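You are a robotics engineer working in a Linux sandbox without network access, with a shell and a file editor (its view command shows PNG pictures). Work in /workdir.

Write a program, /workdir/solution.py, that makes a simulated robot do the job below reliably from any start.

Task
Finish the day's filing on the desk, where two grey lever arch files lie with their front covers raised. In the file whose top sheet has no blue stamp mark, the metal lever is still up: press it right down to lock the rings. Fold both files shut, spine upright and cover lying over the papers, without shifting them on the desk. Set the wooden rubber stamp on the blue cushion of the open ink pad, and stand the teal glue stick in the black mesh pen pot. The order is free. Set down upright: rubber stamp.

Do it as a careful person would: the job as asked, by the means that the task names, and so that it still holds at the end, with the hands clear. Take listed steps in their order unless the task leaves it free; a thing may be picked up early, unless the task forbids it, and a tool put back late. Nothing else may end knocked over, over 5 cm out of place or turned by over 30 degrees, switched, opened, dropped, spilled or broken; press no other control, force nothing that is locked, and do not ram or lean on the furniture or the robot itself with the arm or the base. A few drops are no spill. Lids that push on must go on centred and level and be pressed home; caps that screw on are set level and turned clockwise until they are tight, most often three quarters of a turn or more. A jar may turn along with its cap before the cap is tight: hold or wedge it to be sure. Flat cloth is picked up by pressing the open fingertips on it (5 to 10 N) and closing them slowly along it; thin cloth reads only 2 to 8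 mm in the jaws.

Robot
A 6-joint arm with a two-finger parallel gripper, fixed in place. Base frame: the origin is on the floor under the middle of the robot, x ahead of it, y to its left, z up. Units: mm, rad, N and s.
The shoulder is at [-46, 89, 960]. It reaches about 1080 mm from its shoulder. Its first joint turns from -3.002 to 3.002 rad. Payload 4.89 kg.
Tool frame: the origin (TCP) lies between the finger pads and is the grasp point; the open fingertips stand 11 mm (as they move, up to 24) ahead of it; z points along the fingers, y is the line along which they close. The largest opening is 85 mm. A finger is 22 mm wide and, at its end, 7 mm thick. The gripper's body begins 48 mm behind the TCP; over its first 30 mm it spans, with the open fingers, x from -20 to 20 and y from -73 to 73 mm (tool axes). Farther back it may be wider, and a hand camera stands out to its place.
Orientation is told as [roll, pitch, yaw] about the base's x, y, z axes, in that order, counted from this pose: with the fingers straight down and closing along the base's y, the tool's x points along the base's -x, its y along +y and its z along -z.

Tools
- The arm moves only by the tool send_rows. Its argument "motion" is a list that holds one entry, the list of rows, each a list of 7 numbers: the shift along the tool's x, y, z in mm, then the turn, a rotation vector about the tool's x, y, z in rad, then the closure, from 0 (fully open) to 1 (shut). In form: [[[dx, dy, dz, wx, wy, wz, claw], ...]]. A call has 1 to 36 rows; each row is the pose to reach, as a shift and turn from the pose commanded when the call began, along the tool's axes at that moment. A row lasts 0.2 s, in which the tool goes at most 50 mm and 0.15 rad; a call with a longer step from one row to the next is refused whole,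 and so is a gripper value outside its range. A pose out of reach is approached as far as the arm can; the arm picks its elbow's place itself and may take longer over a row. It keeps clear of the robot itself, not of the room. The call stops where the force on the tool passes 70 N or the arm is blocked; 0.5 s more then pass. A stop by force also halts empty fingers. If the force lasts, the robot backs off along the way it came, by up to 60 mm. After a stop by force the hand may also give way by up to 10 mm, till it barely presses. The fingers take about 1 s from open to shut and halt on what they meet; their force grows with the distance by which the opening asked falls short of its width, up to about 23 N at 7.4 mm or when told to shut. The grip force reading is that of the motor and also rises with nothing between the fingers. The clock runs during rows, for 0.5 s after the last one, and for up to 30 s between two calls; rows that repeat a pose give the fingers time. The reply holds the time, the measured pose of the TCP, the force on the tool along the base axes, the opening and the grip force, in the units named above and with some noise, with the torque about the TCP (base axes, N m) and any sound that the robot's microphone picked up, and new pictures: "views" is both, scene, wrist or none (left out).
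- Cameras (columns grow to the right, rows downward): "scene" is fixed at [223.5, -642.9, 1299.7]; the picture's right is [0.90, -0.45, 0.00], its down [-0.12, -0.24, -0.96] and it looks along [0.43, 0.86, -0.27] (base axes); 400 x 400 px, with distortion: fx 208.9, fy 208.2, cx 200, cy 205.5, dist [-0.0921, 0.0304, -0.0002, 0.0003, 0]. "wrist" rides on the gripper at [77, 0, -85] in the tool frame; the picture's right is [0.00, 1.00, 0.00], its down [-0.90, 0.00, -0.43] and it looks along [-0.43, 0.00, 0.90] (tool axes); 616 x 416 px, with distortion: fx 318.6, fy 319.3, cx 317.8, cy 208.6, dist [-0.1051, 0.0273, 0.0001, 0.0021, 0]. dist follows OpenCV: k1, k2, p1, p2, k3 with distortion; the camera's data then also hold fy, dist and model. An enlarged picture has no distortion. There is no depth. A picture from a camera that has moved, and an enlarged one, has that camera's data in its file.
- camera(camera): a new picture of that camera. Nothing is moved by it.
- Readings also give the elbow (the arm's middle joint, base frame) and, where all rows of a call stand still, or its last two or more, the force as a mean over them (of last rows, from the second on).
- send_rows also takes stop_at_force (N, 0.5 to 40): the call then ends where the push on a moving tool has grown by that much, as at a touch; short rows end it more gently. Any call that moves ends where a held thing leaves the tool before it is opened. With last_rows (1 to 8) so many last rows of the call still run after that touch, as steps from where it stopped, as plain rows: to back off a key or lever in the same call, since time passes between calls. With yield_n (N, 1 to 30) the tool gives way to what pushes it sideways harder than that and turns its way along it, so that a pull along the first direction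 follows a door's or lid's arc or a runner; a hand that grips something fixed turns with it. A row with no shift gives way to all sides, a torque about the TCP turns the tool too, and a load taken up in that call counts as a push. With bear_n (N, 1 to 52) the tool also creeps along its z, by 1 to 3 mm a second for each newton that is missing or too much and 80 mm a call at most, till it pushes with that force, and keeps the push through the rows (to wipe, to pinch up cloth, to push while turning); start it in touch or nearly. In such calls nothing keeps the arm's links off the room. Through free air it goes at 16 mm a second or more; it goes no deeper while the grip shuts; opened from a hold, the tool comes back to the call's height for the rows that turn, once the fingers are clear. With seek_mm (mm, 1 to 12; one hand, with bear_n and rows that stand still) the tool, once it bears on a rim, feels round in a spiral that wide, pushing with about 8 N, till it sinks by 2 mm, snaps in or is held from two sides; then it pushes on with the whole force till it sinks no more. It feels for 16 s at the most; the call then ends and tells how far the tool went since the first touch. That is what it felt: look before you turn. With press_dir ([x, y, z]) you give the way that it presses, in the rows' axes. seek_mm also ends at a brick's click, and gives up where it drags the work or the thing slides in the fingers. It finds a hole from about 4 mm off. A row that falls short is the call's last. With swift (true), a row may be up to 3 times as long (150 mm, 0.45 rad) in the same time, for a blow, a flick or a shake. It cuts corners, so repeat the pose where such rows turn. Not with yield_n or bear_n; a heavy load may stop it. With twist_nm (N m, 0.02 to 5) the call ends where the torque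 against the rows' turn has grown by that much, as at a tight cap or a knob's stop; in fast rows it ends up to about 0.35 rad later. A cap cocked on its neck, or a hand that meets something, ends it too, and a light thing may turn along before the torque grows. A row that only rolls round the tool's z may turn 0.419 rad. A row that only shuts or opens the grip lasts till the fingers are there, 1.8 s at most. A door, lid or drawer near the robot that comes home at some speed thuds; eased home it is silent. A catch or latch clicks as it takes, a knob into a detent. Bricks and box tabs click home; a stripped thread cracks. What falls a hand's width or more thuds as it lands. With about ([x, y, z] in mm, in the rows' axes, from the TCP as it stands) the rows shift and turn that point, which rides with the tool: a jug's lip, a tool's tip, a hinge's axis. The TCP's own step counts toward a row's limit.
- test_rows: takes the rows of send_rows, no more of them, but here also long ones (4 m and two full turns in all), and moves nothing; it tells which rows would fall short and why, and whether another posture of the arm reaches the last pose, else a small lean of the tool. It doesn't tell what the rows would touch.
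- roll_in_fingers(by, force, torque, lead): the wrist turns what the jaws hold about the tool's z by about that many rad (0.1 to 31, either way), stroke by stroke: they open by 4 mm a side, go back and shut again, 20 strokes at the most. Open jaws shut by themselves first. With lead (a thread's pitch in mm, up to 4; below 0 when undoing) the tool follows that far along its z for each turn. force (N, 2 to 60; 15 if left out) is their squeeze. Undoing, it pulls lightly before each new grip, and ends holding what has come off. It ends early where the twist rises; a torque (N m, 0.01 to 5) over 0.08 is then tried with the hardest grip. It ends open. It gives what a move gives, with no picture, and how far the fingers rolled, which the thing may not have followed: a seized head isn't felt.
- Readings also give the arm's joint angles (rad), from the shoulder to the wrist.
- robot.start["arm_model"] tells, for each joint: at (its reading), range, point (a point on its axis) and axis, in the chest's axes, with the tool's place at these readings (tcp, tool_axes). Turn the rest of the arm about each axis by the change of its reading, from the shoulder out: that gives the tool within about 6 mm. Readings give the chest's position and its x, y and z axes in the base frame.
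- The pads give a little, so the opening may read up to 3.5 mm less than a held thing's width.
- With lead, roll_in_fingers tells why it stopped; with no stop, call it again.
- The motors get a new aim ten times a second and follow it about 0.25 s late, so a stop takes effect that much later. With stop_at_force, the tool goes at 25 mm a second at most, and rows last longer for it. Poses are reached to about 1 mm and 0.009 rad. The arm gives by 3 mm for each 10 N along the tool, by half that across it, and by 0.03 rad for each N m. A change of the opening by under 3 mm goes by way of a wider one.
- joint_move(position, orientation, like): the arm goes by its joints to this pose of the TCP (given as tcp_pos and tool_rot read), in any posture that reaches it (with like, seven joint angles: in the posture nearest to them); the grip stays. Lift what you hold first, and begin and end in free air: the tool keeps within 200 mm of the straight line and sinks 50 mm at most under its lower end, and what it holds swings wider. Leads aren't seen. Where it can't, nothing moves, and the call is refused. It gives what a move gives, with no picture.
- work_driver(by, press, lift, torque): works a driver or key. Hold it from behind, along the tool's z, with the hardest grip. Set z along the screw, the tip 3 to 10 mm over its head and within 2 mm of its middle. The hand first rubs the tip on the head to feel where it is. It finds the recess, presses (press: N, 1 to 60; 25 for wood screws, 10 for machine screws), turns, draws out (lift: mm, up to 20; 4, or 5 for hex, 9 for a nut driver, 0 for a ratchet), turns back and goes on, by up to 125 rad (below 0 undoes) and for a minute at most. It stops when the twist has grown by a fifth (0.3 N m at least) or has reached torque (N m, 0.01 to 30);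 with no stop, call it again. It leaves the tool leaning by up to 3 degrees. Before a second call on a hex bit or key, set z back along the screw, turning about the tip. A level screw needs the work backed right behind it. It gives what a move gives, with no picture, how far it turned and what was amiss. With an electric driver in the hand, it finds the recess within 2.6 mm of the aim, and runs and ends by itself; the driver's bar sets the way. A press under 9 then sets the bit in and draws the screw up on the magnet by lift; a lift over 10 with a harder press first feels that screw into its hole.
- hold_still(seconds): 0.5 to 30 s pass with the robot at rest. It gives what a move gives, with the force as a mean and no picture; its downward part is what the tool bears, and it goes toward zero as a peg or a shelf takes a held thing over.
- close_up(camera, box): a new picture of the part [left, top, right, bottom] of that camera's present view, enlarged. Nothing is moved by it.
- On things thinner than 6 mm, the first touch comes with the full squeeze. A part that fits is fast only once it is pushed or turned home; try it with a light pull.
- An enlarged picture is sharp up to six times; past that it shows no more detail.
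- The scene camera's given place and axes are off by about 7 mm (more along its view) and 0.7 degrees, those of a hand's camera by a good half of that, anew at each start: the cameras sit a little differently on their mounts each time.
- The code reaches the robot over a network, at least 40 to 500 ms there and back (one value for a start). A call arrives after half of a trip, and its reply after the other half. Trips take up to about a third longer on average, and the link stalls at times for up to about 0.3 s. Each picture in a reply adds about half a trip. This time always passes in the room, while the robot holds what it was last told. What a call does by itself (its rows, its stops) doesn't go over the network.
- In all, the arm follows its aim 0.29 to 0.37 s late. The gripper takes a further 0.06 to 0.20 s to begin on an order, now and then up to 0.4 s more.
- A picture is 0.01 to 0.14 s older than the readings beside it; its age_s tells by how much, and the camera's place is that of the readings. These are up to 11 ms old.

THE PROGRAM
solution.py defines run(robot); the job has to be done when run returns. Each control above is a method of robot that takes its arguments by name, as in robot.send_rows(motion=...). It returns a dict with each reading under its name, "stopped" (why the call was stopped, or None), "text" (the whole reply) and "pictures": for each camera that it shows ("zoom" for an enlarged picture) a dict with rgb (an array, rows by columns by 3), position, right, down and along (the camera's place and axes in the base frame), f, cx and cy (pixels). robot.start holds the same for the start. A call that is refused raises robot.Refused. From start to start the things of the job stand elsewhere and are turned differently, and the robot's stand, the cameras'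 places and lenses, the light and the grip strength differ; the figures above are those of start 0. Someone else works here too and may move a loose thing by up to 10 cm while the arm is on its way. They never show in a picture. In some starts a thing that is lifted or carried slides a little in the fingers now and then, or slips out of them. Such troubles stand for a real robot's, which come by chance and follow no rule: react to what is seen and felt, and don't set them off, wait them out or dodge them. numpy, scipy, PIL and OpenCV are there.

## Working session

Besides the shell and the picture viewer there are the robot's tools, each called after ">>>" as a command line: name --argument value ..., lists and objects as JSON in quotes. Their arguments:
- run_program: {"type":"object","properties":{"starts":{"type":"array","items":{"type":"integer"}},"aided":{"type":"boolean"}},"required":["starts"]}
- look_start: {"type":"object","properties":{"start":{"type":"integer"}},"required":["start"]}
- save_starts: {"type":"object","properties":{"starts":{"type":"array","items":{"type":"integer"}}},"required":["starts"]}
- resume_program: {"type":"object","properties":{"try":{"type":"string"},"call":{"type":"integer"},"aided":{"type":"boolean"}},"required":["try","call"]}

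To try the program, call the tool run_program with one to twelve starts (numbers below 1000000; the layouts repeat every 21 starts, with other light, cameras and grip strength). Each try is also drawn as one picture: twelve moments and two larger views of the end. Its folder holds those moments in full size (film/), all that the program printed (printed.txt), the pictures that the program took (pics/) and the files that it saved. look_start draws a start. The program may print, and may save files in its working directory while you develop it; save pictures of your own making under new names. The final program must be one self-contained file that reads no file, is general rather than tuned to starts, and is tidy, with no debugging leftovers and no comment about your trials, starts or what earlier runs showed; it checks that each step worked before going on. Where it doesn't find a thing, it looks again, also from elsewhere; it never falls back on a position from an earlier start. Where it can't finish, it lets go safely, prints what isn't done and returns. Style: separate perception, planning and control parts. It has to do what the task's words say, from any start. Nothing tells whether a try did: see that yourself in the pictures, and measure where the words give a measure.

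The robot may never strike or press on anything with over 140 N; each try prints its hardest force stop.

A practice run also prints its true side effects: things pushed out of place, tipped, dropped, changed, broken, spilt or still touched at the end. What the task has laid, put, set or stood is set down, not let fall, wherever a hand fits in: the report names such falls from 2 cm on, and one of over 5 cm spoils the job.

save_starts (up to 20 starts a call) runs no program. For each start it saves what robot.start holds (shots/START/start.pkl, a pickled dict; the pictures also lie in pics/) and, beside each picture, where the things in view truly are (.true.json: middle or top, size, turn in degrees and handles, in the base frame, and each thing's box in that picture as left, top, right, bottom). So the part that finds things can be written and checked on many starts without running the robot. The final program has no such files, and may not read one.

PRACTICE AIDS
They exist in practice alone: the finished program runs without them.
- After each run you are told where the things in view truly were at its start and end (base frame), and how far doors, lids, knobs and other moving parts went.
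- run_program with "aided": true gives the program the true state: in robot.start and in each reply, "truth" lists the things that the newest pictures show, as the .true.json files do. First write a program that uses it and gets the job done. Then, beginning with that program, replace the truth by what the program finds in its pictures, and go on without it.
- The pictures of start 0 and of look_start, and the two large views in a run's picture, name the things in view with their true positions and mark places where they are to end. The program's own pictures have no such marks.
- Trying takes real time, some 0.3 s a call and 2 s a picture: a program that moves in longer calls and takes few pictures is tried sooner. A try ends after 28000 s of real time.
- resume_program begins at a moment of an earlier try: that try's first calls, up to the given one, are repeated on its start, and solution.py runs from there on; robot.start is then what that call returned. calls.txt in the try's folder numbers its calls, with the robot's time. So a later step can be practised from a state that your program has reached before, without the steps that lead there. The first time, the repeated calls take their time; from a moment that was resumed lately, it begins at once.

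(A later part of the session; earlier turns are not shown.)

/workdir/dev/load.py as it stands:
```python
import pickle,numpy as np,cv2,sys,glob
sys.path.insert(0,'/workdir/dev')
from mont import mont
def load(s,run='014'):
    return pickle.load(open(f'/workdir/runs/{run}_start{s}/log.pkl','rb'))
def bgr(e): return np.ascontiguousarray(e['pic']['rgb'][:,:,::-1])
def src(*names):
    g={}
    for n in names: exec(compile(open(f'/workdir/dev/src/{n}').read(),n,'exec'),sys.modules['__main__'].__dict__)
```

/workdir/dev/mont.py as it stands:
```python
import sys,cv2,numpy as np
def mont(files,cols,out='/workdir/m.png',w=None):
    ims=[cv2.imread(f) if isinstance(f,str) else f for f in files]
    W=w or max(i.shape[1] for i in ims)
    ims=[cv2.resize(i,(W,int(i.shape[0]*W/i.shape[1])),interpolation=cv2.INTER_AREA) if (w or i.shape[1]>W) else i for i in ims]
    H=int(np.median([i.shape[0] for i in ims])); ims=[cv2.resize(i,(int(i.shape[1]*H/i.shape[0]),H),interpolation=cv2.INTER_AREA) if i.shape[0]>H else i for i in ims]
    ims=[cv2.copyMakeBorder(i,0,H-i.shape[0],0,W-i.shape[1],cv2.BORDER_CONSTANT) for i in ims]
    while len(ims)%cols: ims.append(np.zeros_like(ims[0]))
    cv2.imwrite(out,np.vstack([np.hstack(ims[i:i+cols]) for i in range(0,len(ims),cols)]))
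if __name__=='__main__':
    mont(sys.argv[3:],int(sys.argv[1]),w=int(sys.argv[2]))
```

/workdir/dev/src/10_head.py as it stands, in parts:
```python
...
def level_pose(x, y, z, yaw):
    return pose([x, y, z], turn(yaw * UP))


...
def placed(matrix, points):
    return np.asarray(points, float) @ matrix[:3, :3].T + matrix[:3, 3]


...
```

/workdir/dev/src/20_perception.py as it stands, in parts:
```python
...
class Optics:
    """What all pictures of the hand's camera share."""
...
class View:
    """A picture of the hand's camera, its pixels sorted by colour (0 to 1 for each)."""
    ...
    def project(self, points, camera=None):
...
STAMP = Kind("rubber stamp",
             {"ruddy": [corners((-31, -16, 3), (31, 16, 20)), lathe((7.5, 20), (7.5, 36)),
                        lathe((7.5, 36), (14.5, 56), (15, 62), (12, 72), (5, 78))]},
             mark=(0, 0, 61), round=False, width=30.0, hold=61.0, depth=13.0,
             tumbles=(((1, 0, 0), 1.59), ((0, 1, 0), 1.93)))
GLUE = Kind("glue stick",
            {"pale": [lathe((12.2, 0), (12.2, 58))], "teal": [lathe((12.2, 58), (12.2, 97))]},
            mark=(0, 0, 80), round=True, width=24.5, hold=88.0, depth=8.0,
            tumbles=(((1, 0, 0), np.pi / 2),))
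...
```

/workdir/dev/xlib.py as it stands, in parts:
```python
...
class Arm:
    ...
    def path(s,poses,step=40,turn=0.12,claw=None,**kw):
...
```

```bash
cd /workdir; cut -c1-190 runs/015_start6/trace.txt | head -170
```

```text
[0 0s] survey
[33 40s]   fit 8 [ 889.5 -197.7  751.2] [-44.8   0.1 108.4] [ 404.1 -685.4  751.1] [-45.1   0.2 107.7] [0.91 0.99] [-1.71  1.99  2.32]
[33 40s] lock_lever file[ 404.1 -685.4]
[37 49s]   fit 1 [ 403.3 -684.8  751. ] [-44.8   0.  107.9] [1.]
[37 49s]   fit 1 [ 400.1 -687.3  751.1] [-45.1  70.5 108. ] [0.64]
[37 49s]   fit 1 [ 401.2 -686.5  751.1] [-45.   93.  100.4] [0.51]
[42 56s]   fit 1 [ 405.5 -683.1  751.2] [-45.    0.  107.8] [1.]
[43 58s]   rest [-0.11 -0.21  0.09]
[46 66s]   rest [-0.07 -0.22  4.14]
[53 74s]   fit 1 [ 405.5 -682.5  751.1] [-45.    0.  107.8] [1.]
[54 76s]   rest [-0.15  0.01 -0.06]
[57 84s]   rest [0.26 0.11 0.07]
[58 87s] fold file[ 403.3 -684.8]
[62 92s]   fit 1 [ 403.1 -684.9  750.8] [-45.   0. 108.] [1.]
[62 92s]   fit 1 [ 399.9 -686.7  751. ] [-45.   70.5 107.6] [0.76]
[62 92s]   fit 1 [ 401.8 -685.   750.9] [-44.9  93.   99.8] [0.87]
[62 92s]  lower_cover file[ 403.1 -684.9]
[67 100s]    fit 1 [ 405.9 -688.5  751. ] [-45.    0.  107.4] [0.95]
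[71 116s]  draw_spine_up file[ 403.1 -684.9]
[98 117s]   TROUBLE draw_spine_up no clear way was found
[98 117s]  TROUBLE fold no clear way was found
[100 123s] fold file[ 403.1 -684.9]
[105 131s]   fit 1 [ 404.4 -687.3  750.8] [-44.9   0.  108.9] [0.4]
[105 131s]   fit 1 [ 401.5 -688.2  751. ] [-44.9  70.5 107.2] [0.9]
[105 131s]   fit 1 [ 403.7 -686.5  750.8] [-44.8  93.   99.4] [0.66]
[105 131s]  draw_spine_up file[ 401.5 -688.2]
[110 141s]    stop: stopped in row 16: the force on the tool changed by as much  [ 417.3 -683.1  844.8] [0.2, -0.8, 0.9]
[112 146s]  press_cover file[ 401.5 -688.2]
[117 155s]    stop: stopped in row 24: the force on the tool changed by as much  [ 314.2 -785.5  816.8] [-1.3, -0.5, 1.2]
[118 156s] fold file[ 889.5 -197.7]
[122 163s]   fit 1 [ 889.6 -198.1  751. ] [-45.    0.  108.5] [0.94]
[122 163s]   fit 1 [ 886.1 -200.1  751.2] [-45.   70.5 108. ] [0.73]
[122 163s]   fit 1 [ 888.4 -198.2  751.1] [-44.9  93.   99.8] [0.86]
[122 163s]  lower_cover file[ 889.6 -198.1]
[127 170s]    fit 1 [ 890.9 -200.8  751. ] [-44.5   0.  108.1] [0.98]
[131 186s]  draw_spine_up file[ 889.6 -198.1]
[136 199s]    stop: stopped in row 17: the force on the tool changed by as much  [ 904.4 -193.3  844.4] [0.5, -0.5, -0.3]
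[138 203s]  press_cover file[ 889.6 -198.1]
[143 211s]    stop: stopped in row 18: the force on the tool changed by as much  [ 802.8 -295.3  835.5] [0.7, -0.4, -0.3]
[144 213s]    stop: stopped in row 8: the force on the tool changed by as much a [ 801.2 -297.4  828.4] [-2.0, -0.4, 0.8]
[146 216s]    stop: stopped in row 7: the force on the tool changed by as much a [ 802.9 -295.2  828.8] [-0.1, -0.7, 0.1]
[147 218s]  draw_spine_up file[ 889.6 -198.1]
[152 225s]    stop: stopped in row 17: the force on the tool changed by as much  [ 904.5 -192.6  840.3] [-0.5, -0.7, 0.0]
[154 230s]  press_cover file[ 889.6 -198.1]
[159 238s]    stop: stopped in row 22: the force on the tool changed by as much  [ 802.7 -295.1  823.4] [-0.2, -0.4, 0.4]
[161 242s] put_away rubber stamp
[161 242s]  inspect ink pad
[169 251s]    search ink pad q1.00 s1.0 [ 592.1 -532.5  750. ] y49 t0 true [593.0, -535.0, 764.0] y-131.0 tNone
[169 251s]    search pen pot q0.68 s1.3 [ 738.9 -633.8  750. ] y0 t0 true [740.0, -635.0, 799.0] y-141.0 t0
[169 251s]    search rubber stamp q0.62 s1.1 [ 416.8 -523.1  750. ] y109 t0 true [418.0, -524.0, 789.0] y115.0 t0
[169 251s]    search glue stick q0.66 s1.0 [ 507.2 -510.9  750. ] y0 t0 true [507.0, -511.0, 798.0] y172.0 t0
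[173 255s]    rubb True q0.70 s1.1 d2.1 [ 415.1 -524.2  750. ] y116 t0 true [418.0, -524.0, 789.0] y115.0 t0
[173 255s]    glue True q0.78 s1.0 d0.4 [ 507.5 -511.2  750. ] y0 t0 true [507.0, -511.0, 798.0] y172.0 t0
[173 255s]    ink  True q1.00 s1.0 d2.1 [ 593.  -530.6  750. ] y-132 t0 true [593.0, -535.0, 764.0] y-131.0 tNone
[173 255s]    pen  True q0.72 s1.5 d0.7 [ 738.3 -633.8  750. ] y0 t0 true [740.0, -635.0, 799.0] y-141.0 t0
[173 255s]  inspect rubber stamp
[177 258s]    rubb True q0.76 s1.0 d4.0 [ 419.1 -524.5  750. ] y119 t0 true [418.0, -524.0, 789.0] y115.0 t0
[177 258s]    glue True q0.74 s1.0 d0.5 [ 508.  -511.4  750. ] y0 t0 true [507.0, -511.0, 798.0] y172.0 t0
[177 258s]    ink  True q1.00 s0.8 d3.3 [ 593.1 -533.9  750. ] y-127 t0 true [593.0, -535.0, 764.0] y-131.0 tNone
[177 258s]  pick_up rubber stamp
[182 264s]    rubb True q0.74 s1.2 d0.9 [ 419.8 -524.   750. ] y121 t0 true [418.0, -524.0, 789.0] y115.0 t0
[182 264s]    ink  True q1.00 s0.4 d0.0 [ 593.1 -533.9  750. ] y-127 t0 true [593.0, -535.0, 764.0] y-131.0 tNone
[184 267s]    rubb True q0.64 s1.5 d1.7 [ 418.1 -523.7  750. ] y121 t0 true [418.0, -524.0, 789.0] y115.0 t0
[186 270s]    opening 30.9 tilt 0.0
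[188 272s]    in hand q0.75 s1.3 hold[-1.32 -0.02 14.87] turn[-2.58  4.76 -2.04] centre[ 420.13 -524.11  809.83] [ 423.3 -526.   771. ] y119 t5 true [418.0, -523.0, 815.0] y115.0 t0
[188 272s]  carry rubber stamp
[192 278s]    in hand q0.84 s1.3 hold[-3.05 -0.07 13.22] turn[ 1.17 -2.15  2.12] centre[ 592.7  -534.66  835.18] [ 592.9 -533.1  796.2] y55 t2 true [593.0, -532.0, 839.0] y52.0 t5
[192 278s]    glue True q0.80 s1.0 d1.9 [ 506.2 -512.   750. ] y0 t0 true [507.0, -511.0, 798.0] y172.0 t0
[192 278s]    ink  True q0.97 s0.4 d0.0 [ 593.1 -533.9  750. ] y-127 t0 true [593.0, -535.0, 764.0] y-131.0 tNone
[192 278s]    pen  True q0.82 s0.7 d0.7 [ 738.9 -633.7  750. ] y0 t0 true [740.0, -635.0, 799.0] y-141.0 t0
[192 278s]   set_down rubber stamp  
[195 284s]     stop: stopped in row 11: the force on the tool changed by as much  [ 593.9 -532.6  836.3] [0.7, -0.1, 0.9]
[198 288s]  inspect ink pad
[202 292s]    rubb True q0.61 s1.2 d2.3 [ 595.4 -533.6  764. ] y56 t0 true [594.0, -533.0, 803.0] y50.0 t0
[202 292s]    glue True q0.79 s1.0 d1.7 [ 507.7 -511.2  750. ] y0 t0 true [507.0, -511.0, 798.0] y172.0 t0
[202 292s]    ink  True q0.98 s0.5 d0.0 [ 593.1 -533.9  750. ] y-127 t0 true [593.0, -535.0, 764.0] y-131.0 tNone
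[202 292s]    pen  True q0.72 s1.5 d0.6 [ 738.4 -633.5  750. ] y0 t0 true [740.0, -635.0, 799.0] y-141.0 t0
[202 292s]  inspect rubber stamp
[206 294s]    rubb True q0.60 s1.2 d0.2 [ 595.5 -533.4  764. ] y56 t0 true [594.0, -533.0, 803.0] y50.0 t0
[206 294s]    glue True q0.78 s1.0 d0.0 [ 507.7 -511.1  750. ] y0 t0 true [507.0, -511.0, 798.0] y172.0 t0
[206 294s]    ink  True q0.97 s0.5 d0.0 [ 593.1 -533.9  750. ] y-127 t0 true [593.0, -535.0, 764.0] y-131.0 tNone
[206 294s]    pen  True q0.72 s1.4 d0.5 [ 738.9 -633.6  750. ] y0 t0 true [740.0, -635.0, 799.0] y-141.0 t0
[206 294s] put_away glue stick
[206 294s]  inspect pen pot
[210 298s]    pen  True q0.73 s1.3 d2.3 [ 740.4 -635.2  750. ] y0 t0 true [740.0, -635.0, 799.0] y-141.0 t0
[210 298s]  inspect glue stick
[214 301s]    rubb True q0.57 s1.3 d0.7 [ 595.9 -534.   764. ] y47 t0 true [594.0, -533.0, 803.0] y50.0 t0
[214 301s]    glue True q0.76 s1.0 d1.0 [ 508.3 -511.9  750. ] y0 t0 true [507.0, -511.0, 798.0] y172.0 t0
[214 301s]    ink  True q0.99 s0.5 d0.0 [ 593.1 -533.9  750. ] y-127 t0 true [593.0, -535.0, 764.0] y-131.0 tNone
[214 301s]    pen  True q0.70 s1.6 d2.3 [ 738.4 -634.1  750. ] y0 t0 true [740.0, -635.0, 799.0] y-141.0 t0
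[214 301s]  pick_up glue stick
[219 306s]    rubb True q0.57 s1.1 d2.2 [ 597.9 -534.8  764. ] y51 t0 true [594.0, -533.0, 803.0] y50.0 t0
[219 306s]    glue True q0.79 s1.0 d0.3 [ 508.1 -512.1  750. ] y0 t0 true [507.0, -511.0, 798.0] y172.0 t0
[219 306s]    ink  True q0.94 s0.5 d0.0 [ 593.1 -533.9  750. ] y-127 t0 true [593.0, -535.0, 764.0] y-131.0 tNone
[221 310s]    rubb True q0.38 s0.4 d0.0 [ 597.9 -534.8  764. ] y51 t0 true [594.0, -533.0, 803.0] y50.0 t0
[221 310s]    glue True q0.79 s1.0 d0.5 [ 508.5 -512.4  750. ] y0 t0 true [507.0, -511.0, 798.0] y172.0 t0
[221 310s]    ink  True q0.97 s0.4 d0.0 [ 593.1 -533.9  750. ] y-127 t0 true [593.0, -535.0, 764.0] y-131.0 tNone
[223 313s]    opening 24.4 tilt 12.0
[225 314s]    in hand q0.94 s0.9 hold[-0.97  0.08 20.6 ] turn[-4.29 -2.48 -0.19] centre[ 510.98 -515.97  819.26] [ 513.  -519.6  770.9] y-0 t5 true [507.0, -511.0, 823.0] y172.0 t1
[225 314s]    rubb True q0.78 s1.0 d2.1 [ 597.1 -536.7  764. ] y52 t0 true [594.0, -533.0, 803.0] y50.0 t0
[225 314s]    ink  True q0.95 s0.4 d0.0 [ 593.1 -533.9  750. ] y-127 t0 true [593.0, -535.0, 764.0] y-131.0 tNone
[225 314s]  carry glue stick
[229 319s]    in hand q0.97 s0.9 hold[-0.78 -0.2  20.85] turn[ 0.25  0.15 -0.44] centre[ 438.42 -574.03  908.58] [ 438.5 -573.8  860.1] y-15 t0 true [437.0, -568.0, 913.0] y157.0 t5
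[229 319s]    rubb True q0.63 s1.4 d5.1 [ 593.6 -533.   764. ] y37 t0 true [594.0, -533.0, 803.0] y50.0 t0
[229 319s]    ink  True q0.97 s0.4 d0.0 [ 593.1 -533.9  750. ] y-127 t0 true [593.0, -535.0, 764.0] y-131.0 tNone
[229 319s]    pen  True q0.82 s1.4 d0.8 [ 738.1 -634.8  750. ] y0 t0 true [740.0, -635.0, 799.0] y-141.0 t0
[229 319s]   set_down glue stick  
[232 329s]     stop: stopped in row 12: the force on the tool changed by as much  [ 437.9 -571.5  854.6] [-0.9, 0.0, 0.5]
[235 333s]  inspect pen pot
[239 337s]    pen  True q0.71 s1.3 d2.6 [ 740.6 -635.7  750. ] y0 t0 true [740.0, -635.0, 799.0] y-141.0 t0
[239 337s]  inspect glue stick
[243 341s]    rubb True q0.59 s1.3 d0.3 [ 593.5 -532.7  764. ] y37 t0 true [594.0, -533.0, 803.0] y50.0 t0
[243 341s]    glue True q0.71 s1.0 d9.5 [ 436.1 -565.3  750. ] y-15 t0 true [435.0, -565.0, 798.0] y157.0 t0
[243 341s]    ink  True q0.96 s0.4 d0.0 [ 593.1 -533.9  750. ] y-127 t0 true [593.0, -535.0, 764.0] y-131.0 tNone
[243 341s]  pick_up glue stick
[248 346s]    rubb True q0.59 s1.5 d0.4 [ 593.9 -532.9  764. ] y36 t0 true [594.0, -533.0, 803.0] y50.0 t0
[248 346s]    glue True q0.77 s1.0 d0.5 [ 436.2 -565.8  750. ] y-15 t0 true [435.0, -565.0, 798.0] y157.0 t0
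[248 346s]    ink  True q0.96 s0.4 d0.0 [ 593.1 -533.9  750. ] y-127 t0 true [593.0, -535.0, 764.0] y-131.0 tNone
[248 346s]    pen  True q0.89 s0.8 d1.8 [ 739.4 -634.3  750. ] y0 t0 true [740.0, -635.0, 799.0] y-141.0 t0
[250 350s]    rubb True q0.56 s1.4 d2.5 [ 596.4 -533.4  764. ] y37 t0 true [594.0, -533.0, 803.0] y50.0 t0
[250 350s]    glue True q0.78 s1.0 d0.5 [ 436.5 -566.2  750. ] y-15 t0 true [435.0, -565.0, 798.0] y157.0 t0
[250 350s]    ink  True q0.96 s0.5 d4.3 [ 589.4 -535.9  750. ] y-131 t0 true [593.0, -535.0, 764.0] y-131.0 tNone
[252 352s]    opening 25.3 tilt 12.0
[254 354s]    in hand q0.94 s0.9 hold[ 0.27 -0.03 19.23] turn[-3.38 -3.37 -0.01] centre[ 439.1  -570.7   821.44] [ 441.2 -574.2  773.1] y-15 t5 true [435.0, -565.0, 825.0] y157.0 t1
[254 354s]    rubb True q0.60 s1.6 d2.4 [ 594. -533.  764.] y34 t0 true [594.0, -533.0, 803.0] y50.0 t0
[254 354s]    ink  True q0.96 s0.5 d0.0 [ 589.4 -535.9  750. ] y-131 t0 true [593.0, -535.0, 764.0] y-131.0 tNone
[254 354s]  carry glue stick
[258 357s]    in hand q0.95 s0.9 hold[ 0.54 -0.07 19.6 ] turn[-0.22 -0.22  0.38] centre[ 428.14 -570.17  907.96] [ 428.3 -570.1  859.5] y-15 t0 true [425.0, -565.0, 913.0] y157.0 t5
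[258 357s]    rubb True q0.61 s1.4 d0.2 [ 594.1 -533.   764. ] y36 t0 true [594.0, -533.0, 803.0] y50.0 t0
[258 357s]    ink  True q0.97 s0.5 d0.0 [ 589.4 -535.9  750. ] y-131 t0 true [593.0, -535.0, 764.0] y-131.0 tNone
[258 357s]    pen  True q0.96 s0.9 d0.7 [ 738.9 -633.7  750. ] y0 t0 true [740.0, -635.0, 799.0] y-141.0 t0
[258 357s]   set_down glue stick  
[261 366s]     stop: stopped in row 11: the force on the tool changed by as much  [ 427.3 -569.8  853.7] [0.4, 0.1, -0.5]
[264 371s]  inspect pen pot
[268 375s]    pen  True q0.72 s1.3 d2.6 [ 740.9 -635.4  750. ] y0 t0 true [740.0, -635.0, 799.0] y-141.0 t0
[268 375s]  inspect glue stick
[272 378s]    rubb True q0.59 s1.3 d0.9 [ 593.4 -532.4  764. ] y36 t0 true [594.0, -533.0, 803.0] y50.0 t0
[272 378s]    glue True q0.71 s1.0 d9.8 [ 422.5 -562.9  750. ] y-15 t0 true [422.0, -563.0, 798.0] y156.0 t0
[272 378s]    ink  True q0.95 s0.4 d0.0 [ 589.4 -535.9  750. ] y-131 t0 true [593.0, -535.0, 764.0] y-131.0 tNone
[272 378s]  pick_up glue stick
[277 384s]    rubb True q0.60 s1.6 d0.3 [ 593.6 -532.6  764. ] y35 t0 true [594.0, -533.0, 803.0] y50.0 t0
[277 384s]    glue True q0.77 s1.0 d0.8 [ 422.7 -563.7  750. ] y-15 t0 true [422.0, -563.0, 798.0] y156.0 t0
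[277 384s]    ink  True q0.98 s0.5 d0.0 [ 589.4 -535.9  750. ] y-131 t0 true [593.0, -535.0, 764.0] y-131.0 tNone
[277 384s]    pen  True q0.89 s0.6 d2.4 [ 739.1 -633.9  750. ] y0 t0 true [740.0, -635.0, 799.0] y-141.0 t0
[279 387s]    rubb True q0.59 s1.2 d7.5 [ 601.1 -533.7  764. ] y50 t0 true [594.0, -533.0, 803.0] y50.0 t0
[279 387s]    glue True q0.76 s1.0 d0.6 [ 423.1 -564.1  750. ] y-15 t0 true [422.0, -563.0, 798.0] y156.0 t0
[279 387s]    ink  True q0.92 s0.6 d0.4 [ 589.3 -536.3  750. ] y-131 t0 true [593.0, -535.0, 764.0] y-131.0 tNone
[281 390s]    opening 24.5 tilt 12.0
[283 392s]    in hand q0.93 s0.9 hold[-0.48  0.19 19.67] turn[-3.27 -3.27  0.16] centre[ 424.36 -567.33  819.67] [ 426.3 -570.7  771.3] y-15 t5 true [421.0, -562.0, 824.0] y156.0 t1
[283 392s]    rubb True q0.59 s1.7 d7.8 [ 593.3 -532.9  764. ] y32 t0 true [594.0, -533.0, 803.0] y50.0 t0
[283 392s]    ink  True q0.96 s0.5 d0.0 [ 589.3 -536.3  750. ] y-131 t0 true [593.0, -535.0, 764.0] y-131.0 tNone
[283 392s]  carry glue stick
[287 395s]    in hand q0.95 s0.9 hold[-0.54  0.24 19.75] turn[-0.29 -0.29  0.24] centre[ 427.92 -570.89  908.07] [ 428.2 -571.2  859.6] y-15 t0 true [425.0, -565.0, 913.0] y156.0 t5
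[287 395s]    rubb True q0.60 s1.4 d0.5 [ 593.8 -532.8  764. ] y36 t0 true [594.0, -533.0, 803.0] y50.0 t0
[287 395s]    ink  True q0.98 s0.4 d0.0 [ 589.3 -536.3  750. ] y-131 t0 true [593.0, -535.0, 764.0] y-131.0 tNone
[287 395s]    pen  True q0.96 s0.9 d0.1 [ 739.2 -633.8  750. ] y0 t0 true [740.0, -635.0, 799.0] y-141.0 t0
[287 395s]   set_down glue stick  
[290 404s]     stop: stopped in row 12: the force on the tool changed by as much  [ 426.2 -569.1  853.5] [0.6, -0.4, 0.6]
[293 409s]  inspect pen pot
[297 412s]    pen  True q0.73 s1.3 d2.1 [ 740.6 -635.2  750. ] y0 t0 true [740.0, -635.0, 799.0] y-141.0 t0
[297 412s]  inspect glue stick
[301 416s]    rubb True q0.59 s1.3 d0.1 [ 593.8 -532.6  764. ] y35 t0 true [594.0, -533.0, 803.0] y50.0 t0
[301 416s]    glue True q0.71 s1.0 d9.7 [ 423.7 -562.3  750. ] y-15 t0 true [423.0, -562.0, 798.0] y155.0 t0
[301 416s]    ink  True q0.96 s0.4 d0.0 [ 589.3 -536.3  750. ] y-131 t0 true [593.0, -535.0, 764.0] y-131.0 tNone
[301 416s]  pick_up glue stick
[306 422s]    rubb True q0.61 s1.6 d0.4 [ 594.1 -532.8  764. ] y35 t0 true [594.0, -533.0, 803.0] y50.0 t0
[306 422s]    glue True q0.77 s1.0 d0.4 [ 423.8 -562.7  750. ] y-15 t0 true [423.0, -562.0, 798.0] y155.0 t0
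[306 422s]    ink  True q0.97 s0.5 d0.0 [ 589.3 -536.3  750. ] y-131 t0 true [593.0, -535.0, 764.0] y-131.0 tNone
[306 422s]    pen  True q0.90 s0.7 d1.8 [ 739.2 -634.1  750. ] y0 t0 true [740.0, -635.0, 799.0] y-141.0 t0
[308 425s]    rubb True q0.56 s1.2 d6.5 [ 600.5 -533.6  764. ] y49 t0 true [594.0, -533.0, 803.0] y50.0 t0
```

View /workdir/runs/015_start6/film.png

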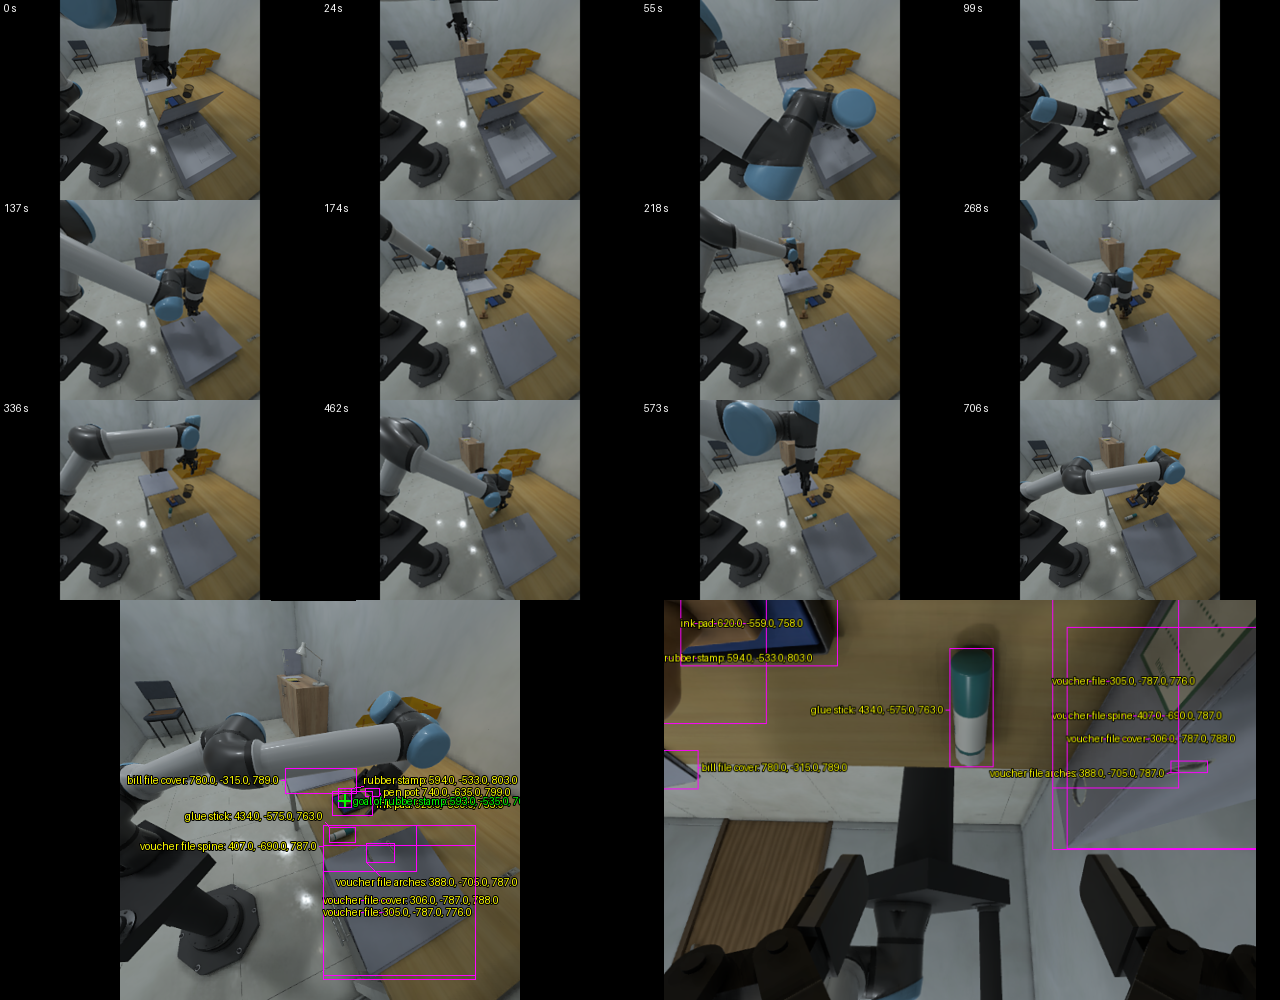

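```bash
cd /workdir; sed -n '171,262p' runs/015_start6/trace.txt | grep -v "ink  True\|rubb True\|pen  True" | cut -c1-200
cat >> dev/load.py <<'E'
def draw(im,v,kind,F,c=(0,0,255),z=1,o=(0,0)):
    M=sys.modules['__main__']
    for g in kind.pieces.values():
        for p in g: cv2.polylines(im,[np.round(((cv2.convexHull(v.project(M.placed(F,p)).astype(np.float32))-o+.5)*z-.5)*16).astype(np.int32)],True,c,1,cv2.LINE_AA,4)
def view(e,mount=None):
    M=sys.modules['__main__']
    return M.View(e['pic'],M.Optics(e['wood'],e['mount'] if mount is None else mount),e['tool'],e['opening'])
def trueframe(e,kind):
    M=sys.modules['__main__']
    t=e['truth'].get(kind.name+('_top' if kind is M.PAD else ''))
    if not t: return None
    c=np.array(t.get('centre',t.get('top')),float); c[2]-={'rubber stamp':39,'glue stick':48.5,'ink pad':14,'pen pot':49}[kind.name]
    return M.level_pose(*c,np.radians(t['yaw']))
def runlog(r): return pickle.load(open(glob.glob(f'/workdir/runs/{r}*/log.pkl')[0],'rb'))
E
python3 - <<'E'
import sys; sys.path.insert(0,'dev')
from load import *
src('10_head.py','20_perception.py','30_planning.py')
L=runlog('015_start6'); ims=[]
for c,k in ((177,STAMP),(182,STAMP),(184,STAMP),(188,STAMP),(214,GLUE),(219,GLUE),(221,GLUE),(225,GLUE)):
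    e=[x for x in L if x['call']==c][0]; v=view(e); F=trueframe(e,k)
    ctr=v.project(placed(F,[0,0,50])); o=np.clip(ctr-[90,110],0,[436,196]).astype(int)
    im=cv2.convertScaleAbs(bgr(e),alpha=1.6); im[v.clear==0]+=np.uint8([0,20,0]); im=cv2.resize(im[o[1]:o[1]+220,o[0]:o[0]+180],None,fx=2.5,fy=2.5,interpolation=cv2.INTER_CUBIC)
    draw(im,v,k,F,z=2.5,o=o); ims.append(im)
mont(ims,4)
E
```

```text
[308 425s]    glue True q0.77 s1.0 d0.7 [ 424.1 -563.3  750. ] y-15 t0 true [423.0, -562.0, 798.0] y155.0 t0
[310 428s]    opening 24.9 tilt 12.0
[312 429s]    in hand q0.93 s0.9 hold[-0.62  0.17 19.55] turn[-3.26 -3.26  0.2 ] centre[ 427.37 -566.6   820.5 ] [ 429.3 -570.   772.2] y-15 t5 true [424.0, -561.0, 825.0] y155.0 t1
[312 429s]  carry glue stick
[315 433s]    stop: the held thing left the tool; the commanded pose is now the  [ 426.7 -568.3  966.1] [0.0, -0.1, 0.1]
[315 433s]   TROUBLE carry the held thing left the tool; the commanded pose is now the measured one
[315 433s]  TROUBLE put_away the held thing left the tool; the commanded pose is now the measured one
[317 436s] put_away glue stick
[317 436s]  inspect pen pot
[321 439s]    glue False q-1.23 s1.0 d0.0 [ 429.3 -570.   772.2] y-15 t5 true [483.0, -586.0, 763.0] y71.0 t90
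[325 444s]    glue False q-1.21 s1.0 d0.0 [ 429.3 -570.   772.2] y-15 t5 true [483.0, -586.0, 763.0] y71.0 t90
[325 444s]    search glue stick q0.45 s1.0 [ 441.6 -571.6  762.2] y71 t90 true [483.0, -586.0, 763.0] y71.0 t90
[329 448s]  inspect glue stick
[333 451s]    glue True q0.47 s1.0 d1.5 [ 442.8 -572.5  762.2] y71 t90 true [483.0, -586.0, 763.0] y71.0 t90
[333 451s]  pick_up glue stick
[338 456s]    glue True q0.59 s1.0 d1.1 [ 443.3 -571.5  762.2] y71 t90 true [483.0, -586.0, 763.0] y71.0 t90
[340 459s]    glue True q0.51 s1.0 d2.7 [ 445.8 -572.5  762.2] y71 t90 true [483.0, -586.0, 763.0] y71.0 t90
[342 462s]    opening 24.7 tilt 0.0
[344 464s]    in hand q0.65 s0.9 hold[-2.61  0.37 25.68] turn[-0.21  0.    0.88] centre[ 494.28 -587.82  782.18] [ 448.5 -572.   782. ] y71 t90 true [484.0, -585.0, 789.0] y72.0 t90
[344 464s]  carry glue stick
[348 467s]    in hand q0.72 s1.0 hold[-4.11  0.42 30.6 ] turn[ 1.31 -0.01 -0.27] centre[ 432.47 -575.33  868.59] [ 398.3 -540.9  869.7] y45 t91 true [423.0, -567.0, 879.0] y45.0 t90
[348 467s]   set_down glue stick  
[350 472s]     stop: stopped in row 13: the held thing left the tool; the command [ 456.  -599.1  849.7] [-0.2, -0.5, 0.3]
[350 472s]      heard: thud
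[350 472s]    TROUBLE set_down stopped in row 13: the held thing left the tool; the commanded pose is now the measured one
[350 472s]   TROUBLE carry stopped in row 13: the held thing left the tool; the commanded pose is now the measured one
[350 472s]  TROUBLE put_away stopped in row 13: the held thing left the tool; the commanded pose is now the measured one
[352 475s] put_away glue stick
[352 475s]  inspect pen pot
[356 478s]    glue False q-1.57 s1.0 d0.0 [ 398.3 -540.9  869.7] y45 t91 true [434.0, -575.0, 763.0] y48.0 t90
[360 483s]    glue False q-2.28 s1.0 d0.0 [ 398.3 -540.9  869.7] y45 t91 true [434.0, -575.0, 763.0] y48.0 t90
[360 483s]    search glue stick q0.42 s1.0 [ 403.1 -545.9  762.2] y47 t90 true [434.0, -575.0, 763.0] y48.0 t90
[364 487s]  inspect glue stick
[368 491s]    glue True q0.42 s1.0 d0.4 [ 402.7 -545.9  762.2] y47 t90 true [434.0, -575.0, 763.0] y48.0 t90
[368 491s]  pick_up glue stick
[374 504s]    glue False q0.42 s1.0 d0.0 [ 402.7 -545.9  762.2] y47 t90 true [434.0, -575.0, 763.0] y48.0 t90
[374 504s]   TROUBLE pick_up something has been moved
[374 504s]  TROUBLE put_away something has been moved
[376 507s] put_away glue stick
[376 507s]  inspect pen pot
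[385 519s]    glue True q0.41 s1.0 d0.8 [ 403.4 -546.2  762.2] y47 t90 true [434.0, -575.0, 763.0] y48.0 t90
[389 522s]    glue True q0.48 s1.0 d3.0 [ 400.9 -544.7  762.2] y48 t90 true [434.0, -575.0, 763.0] y48.0 t90
[389 522s]    search glue stick q0.44 s1.0 [ 401.  -544.5  762.2] y48 t90 true [434.0, -575.0, 763.0] y48.0 t90
[393 527s]  inspect glue stick
[397 531s]    glue True q0.41 s1.0 d1.9 [ 402.3 -545.9  762.2] y48 t90 true [434.0, -575.0, 763.0] y48.0 t90
[397 531s]  pick_up glue stick
[403 544s]    glue False q0.46 s1.0 d0.0 [ 402.3 -545.9  762.2] y48 t90 true [434.0, -575.0, 763.0] y48.0 t90
[403 544s]   TROUBLE pick_up something has been moved
[403 544s]  TROUBLE put_away something has been moved
[405 547s] put_away glue stick
[405 547s]  inspect pen pot
[414 558s]    glue True q0.39 s1.0 d0.5 [ 402.8 -546.3  762.2] y48 t90 true [434.0, -575.0, 763.0] y48.0 t90
[418 562s]    glue True q0.47 s1.0 d2.5 [ 400.7 -544.7  762.2] y48 t90 true [434.0, -575.0, 763.0] y48.0 t90
```

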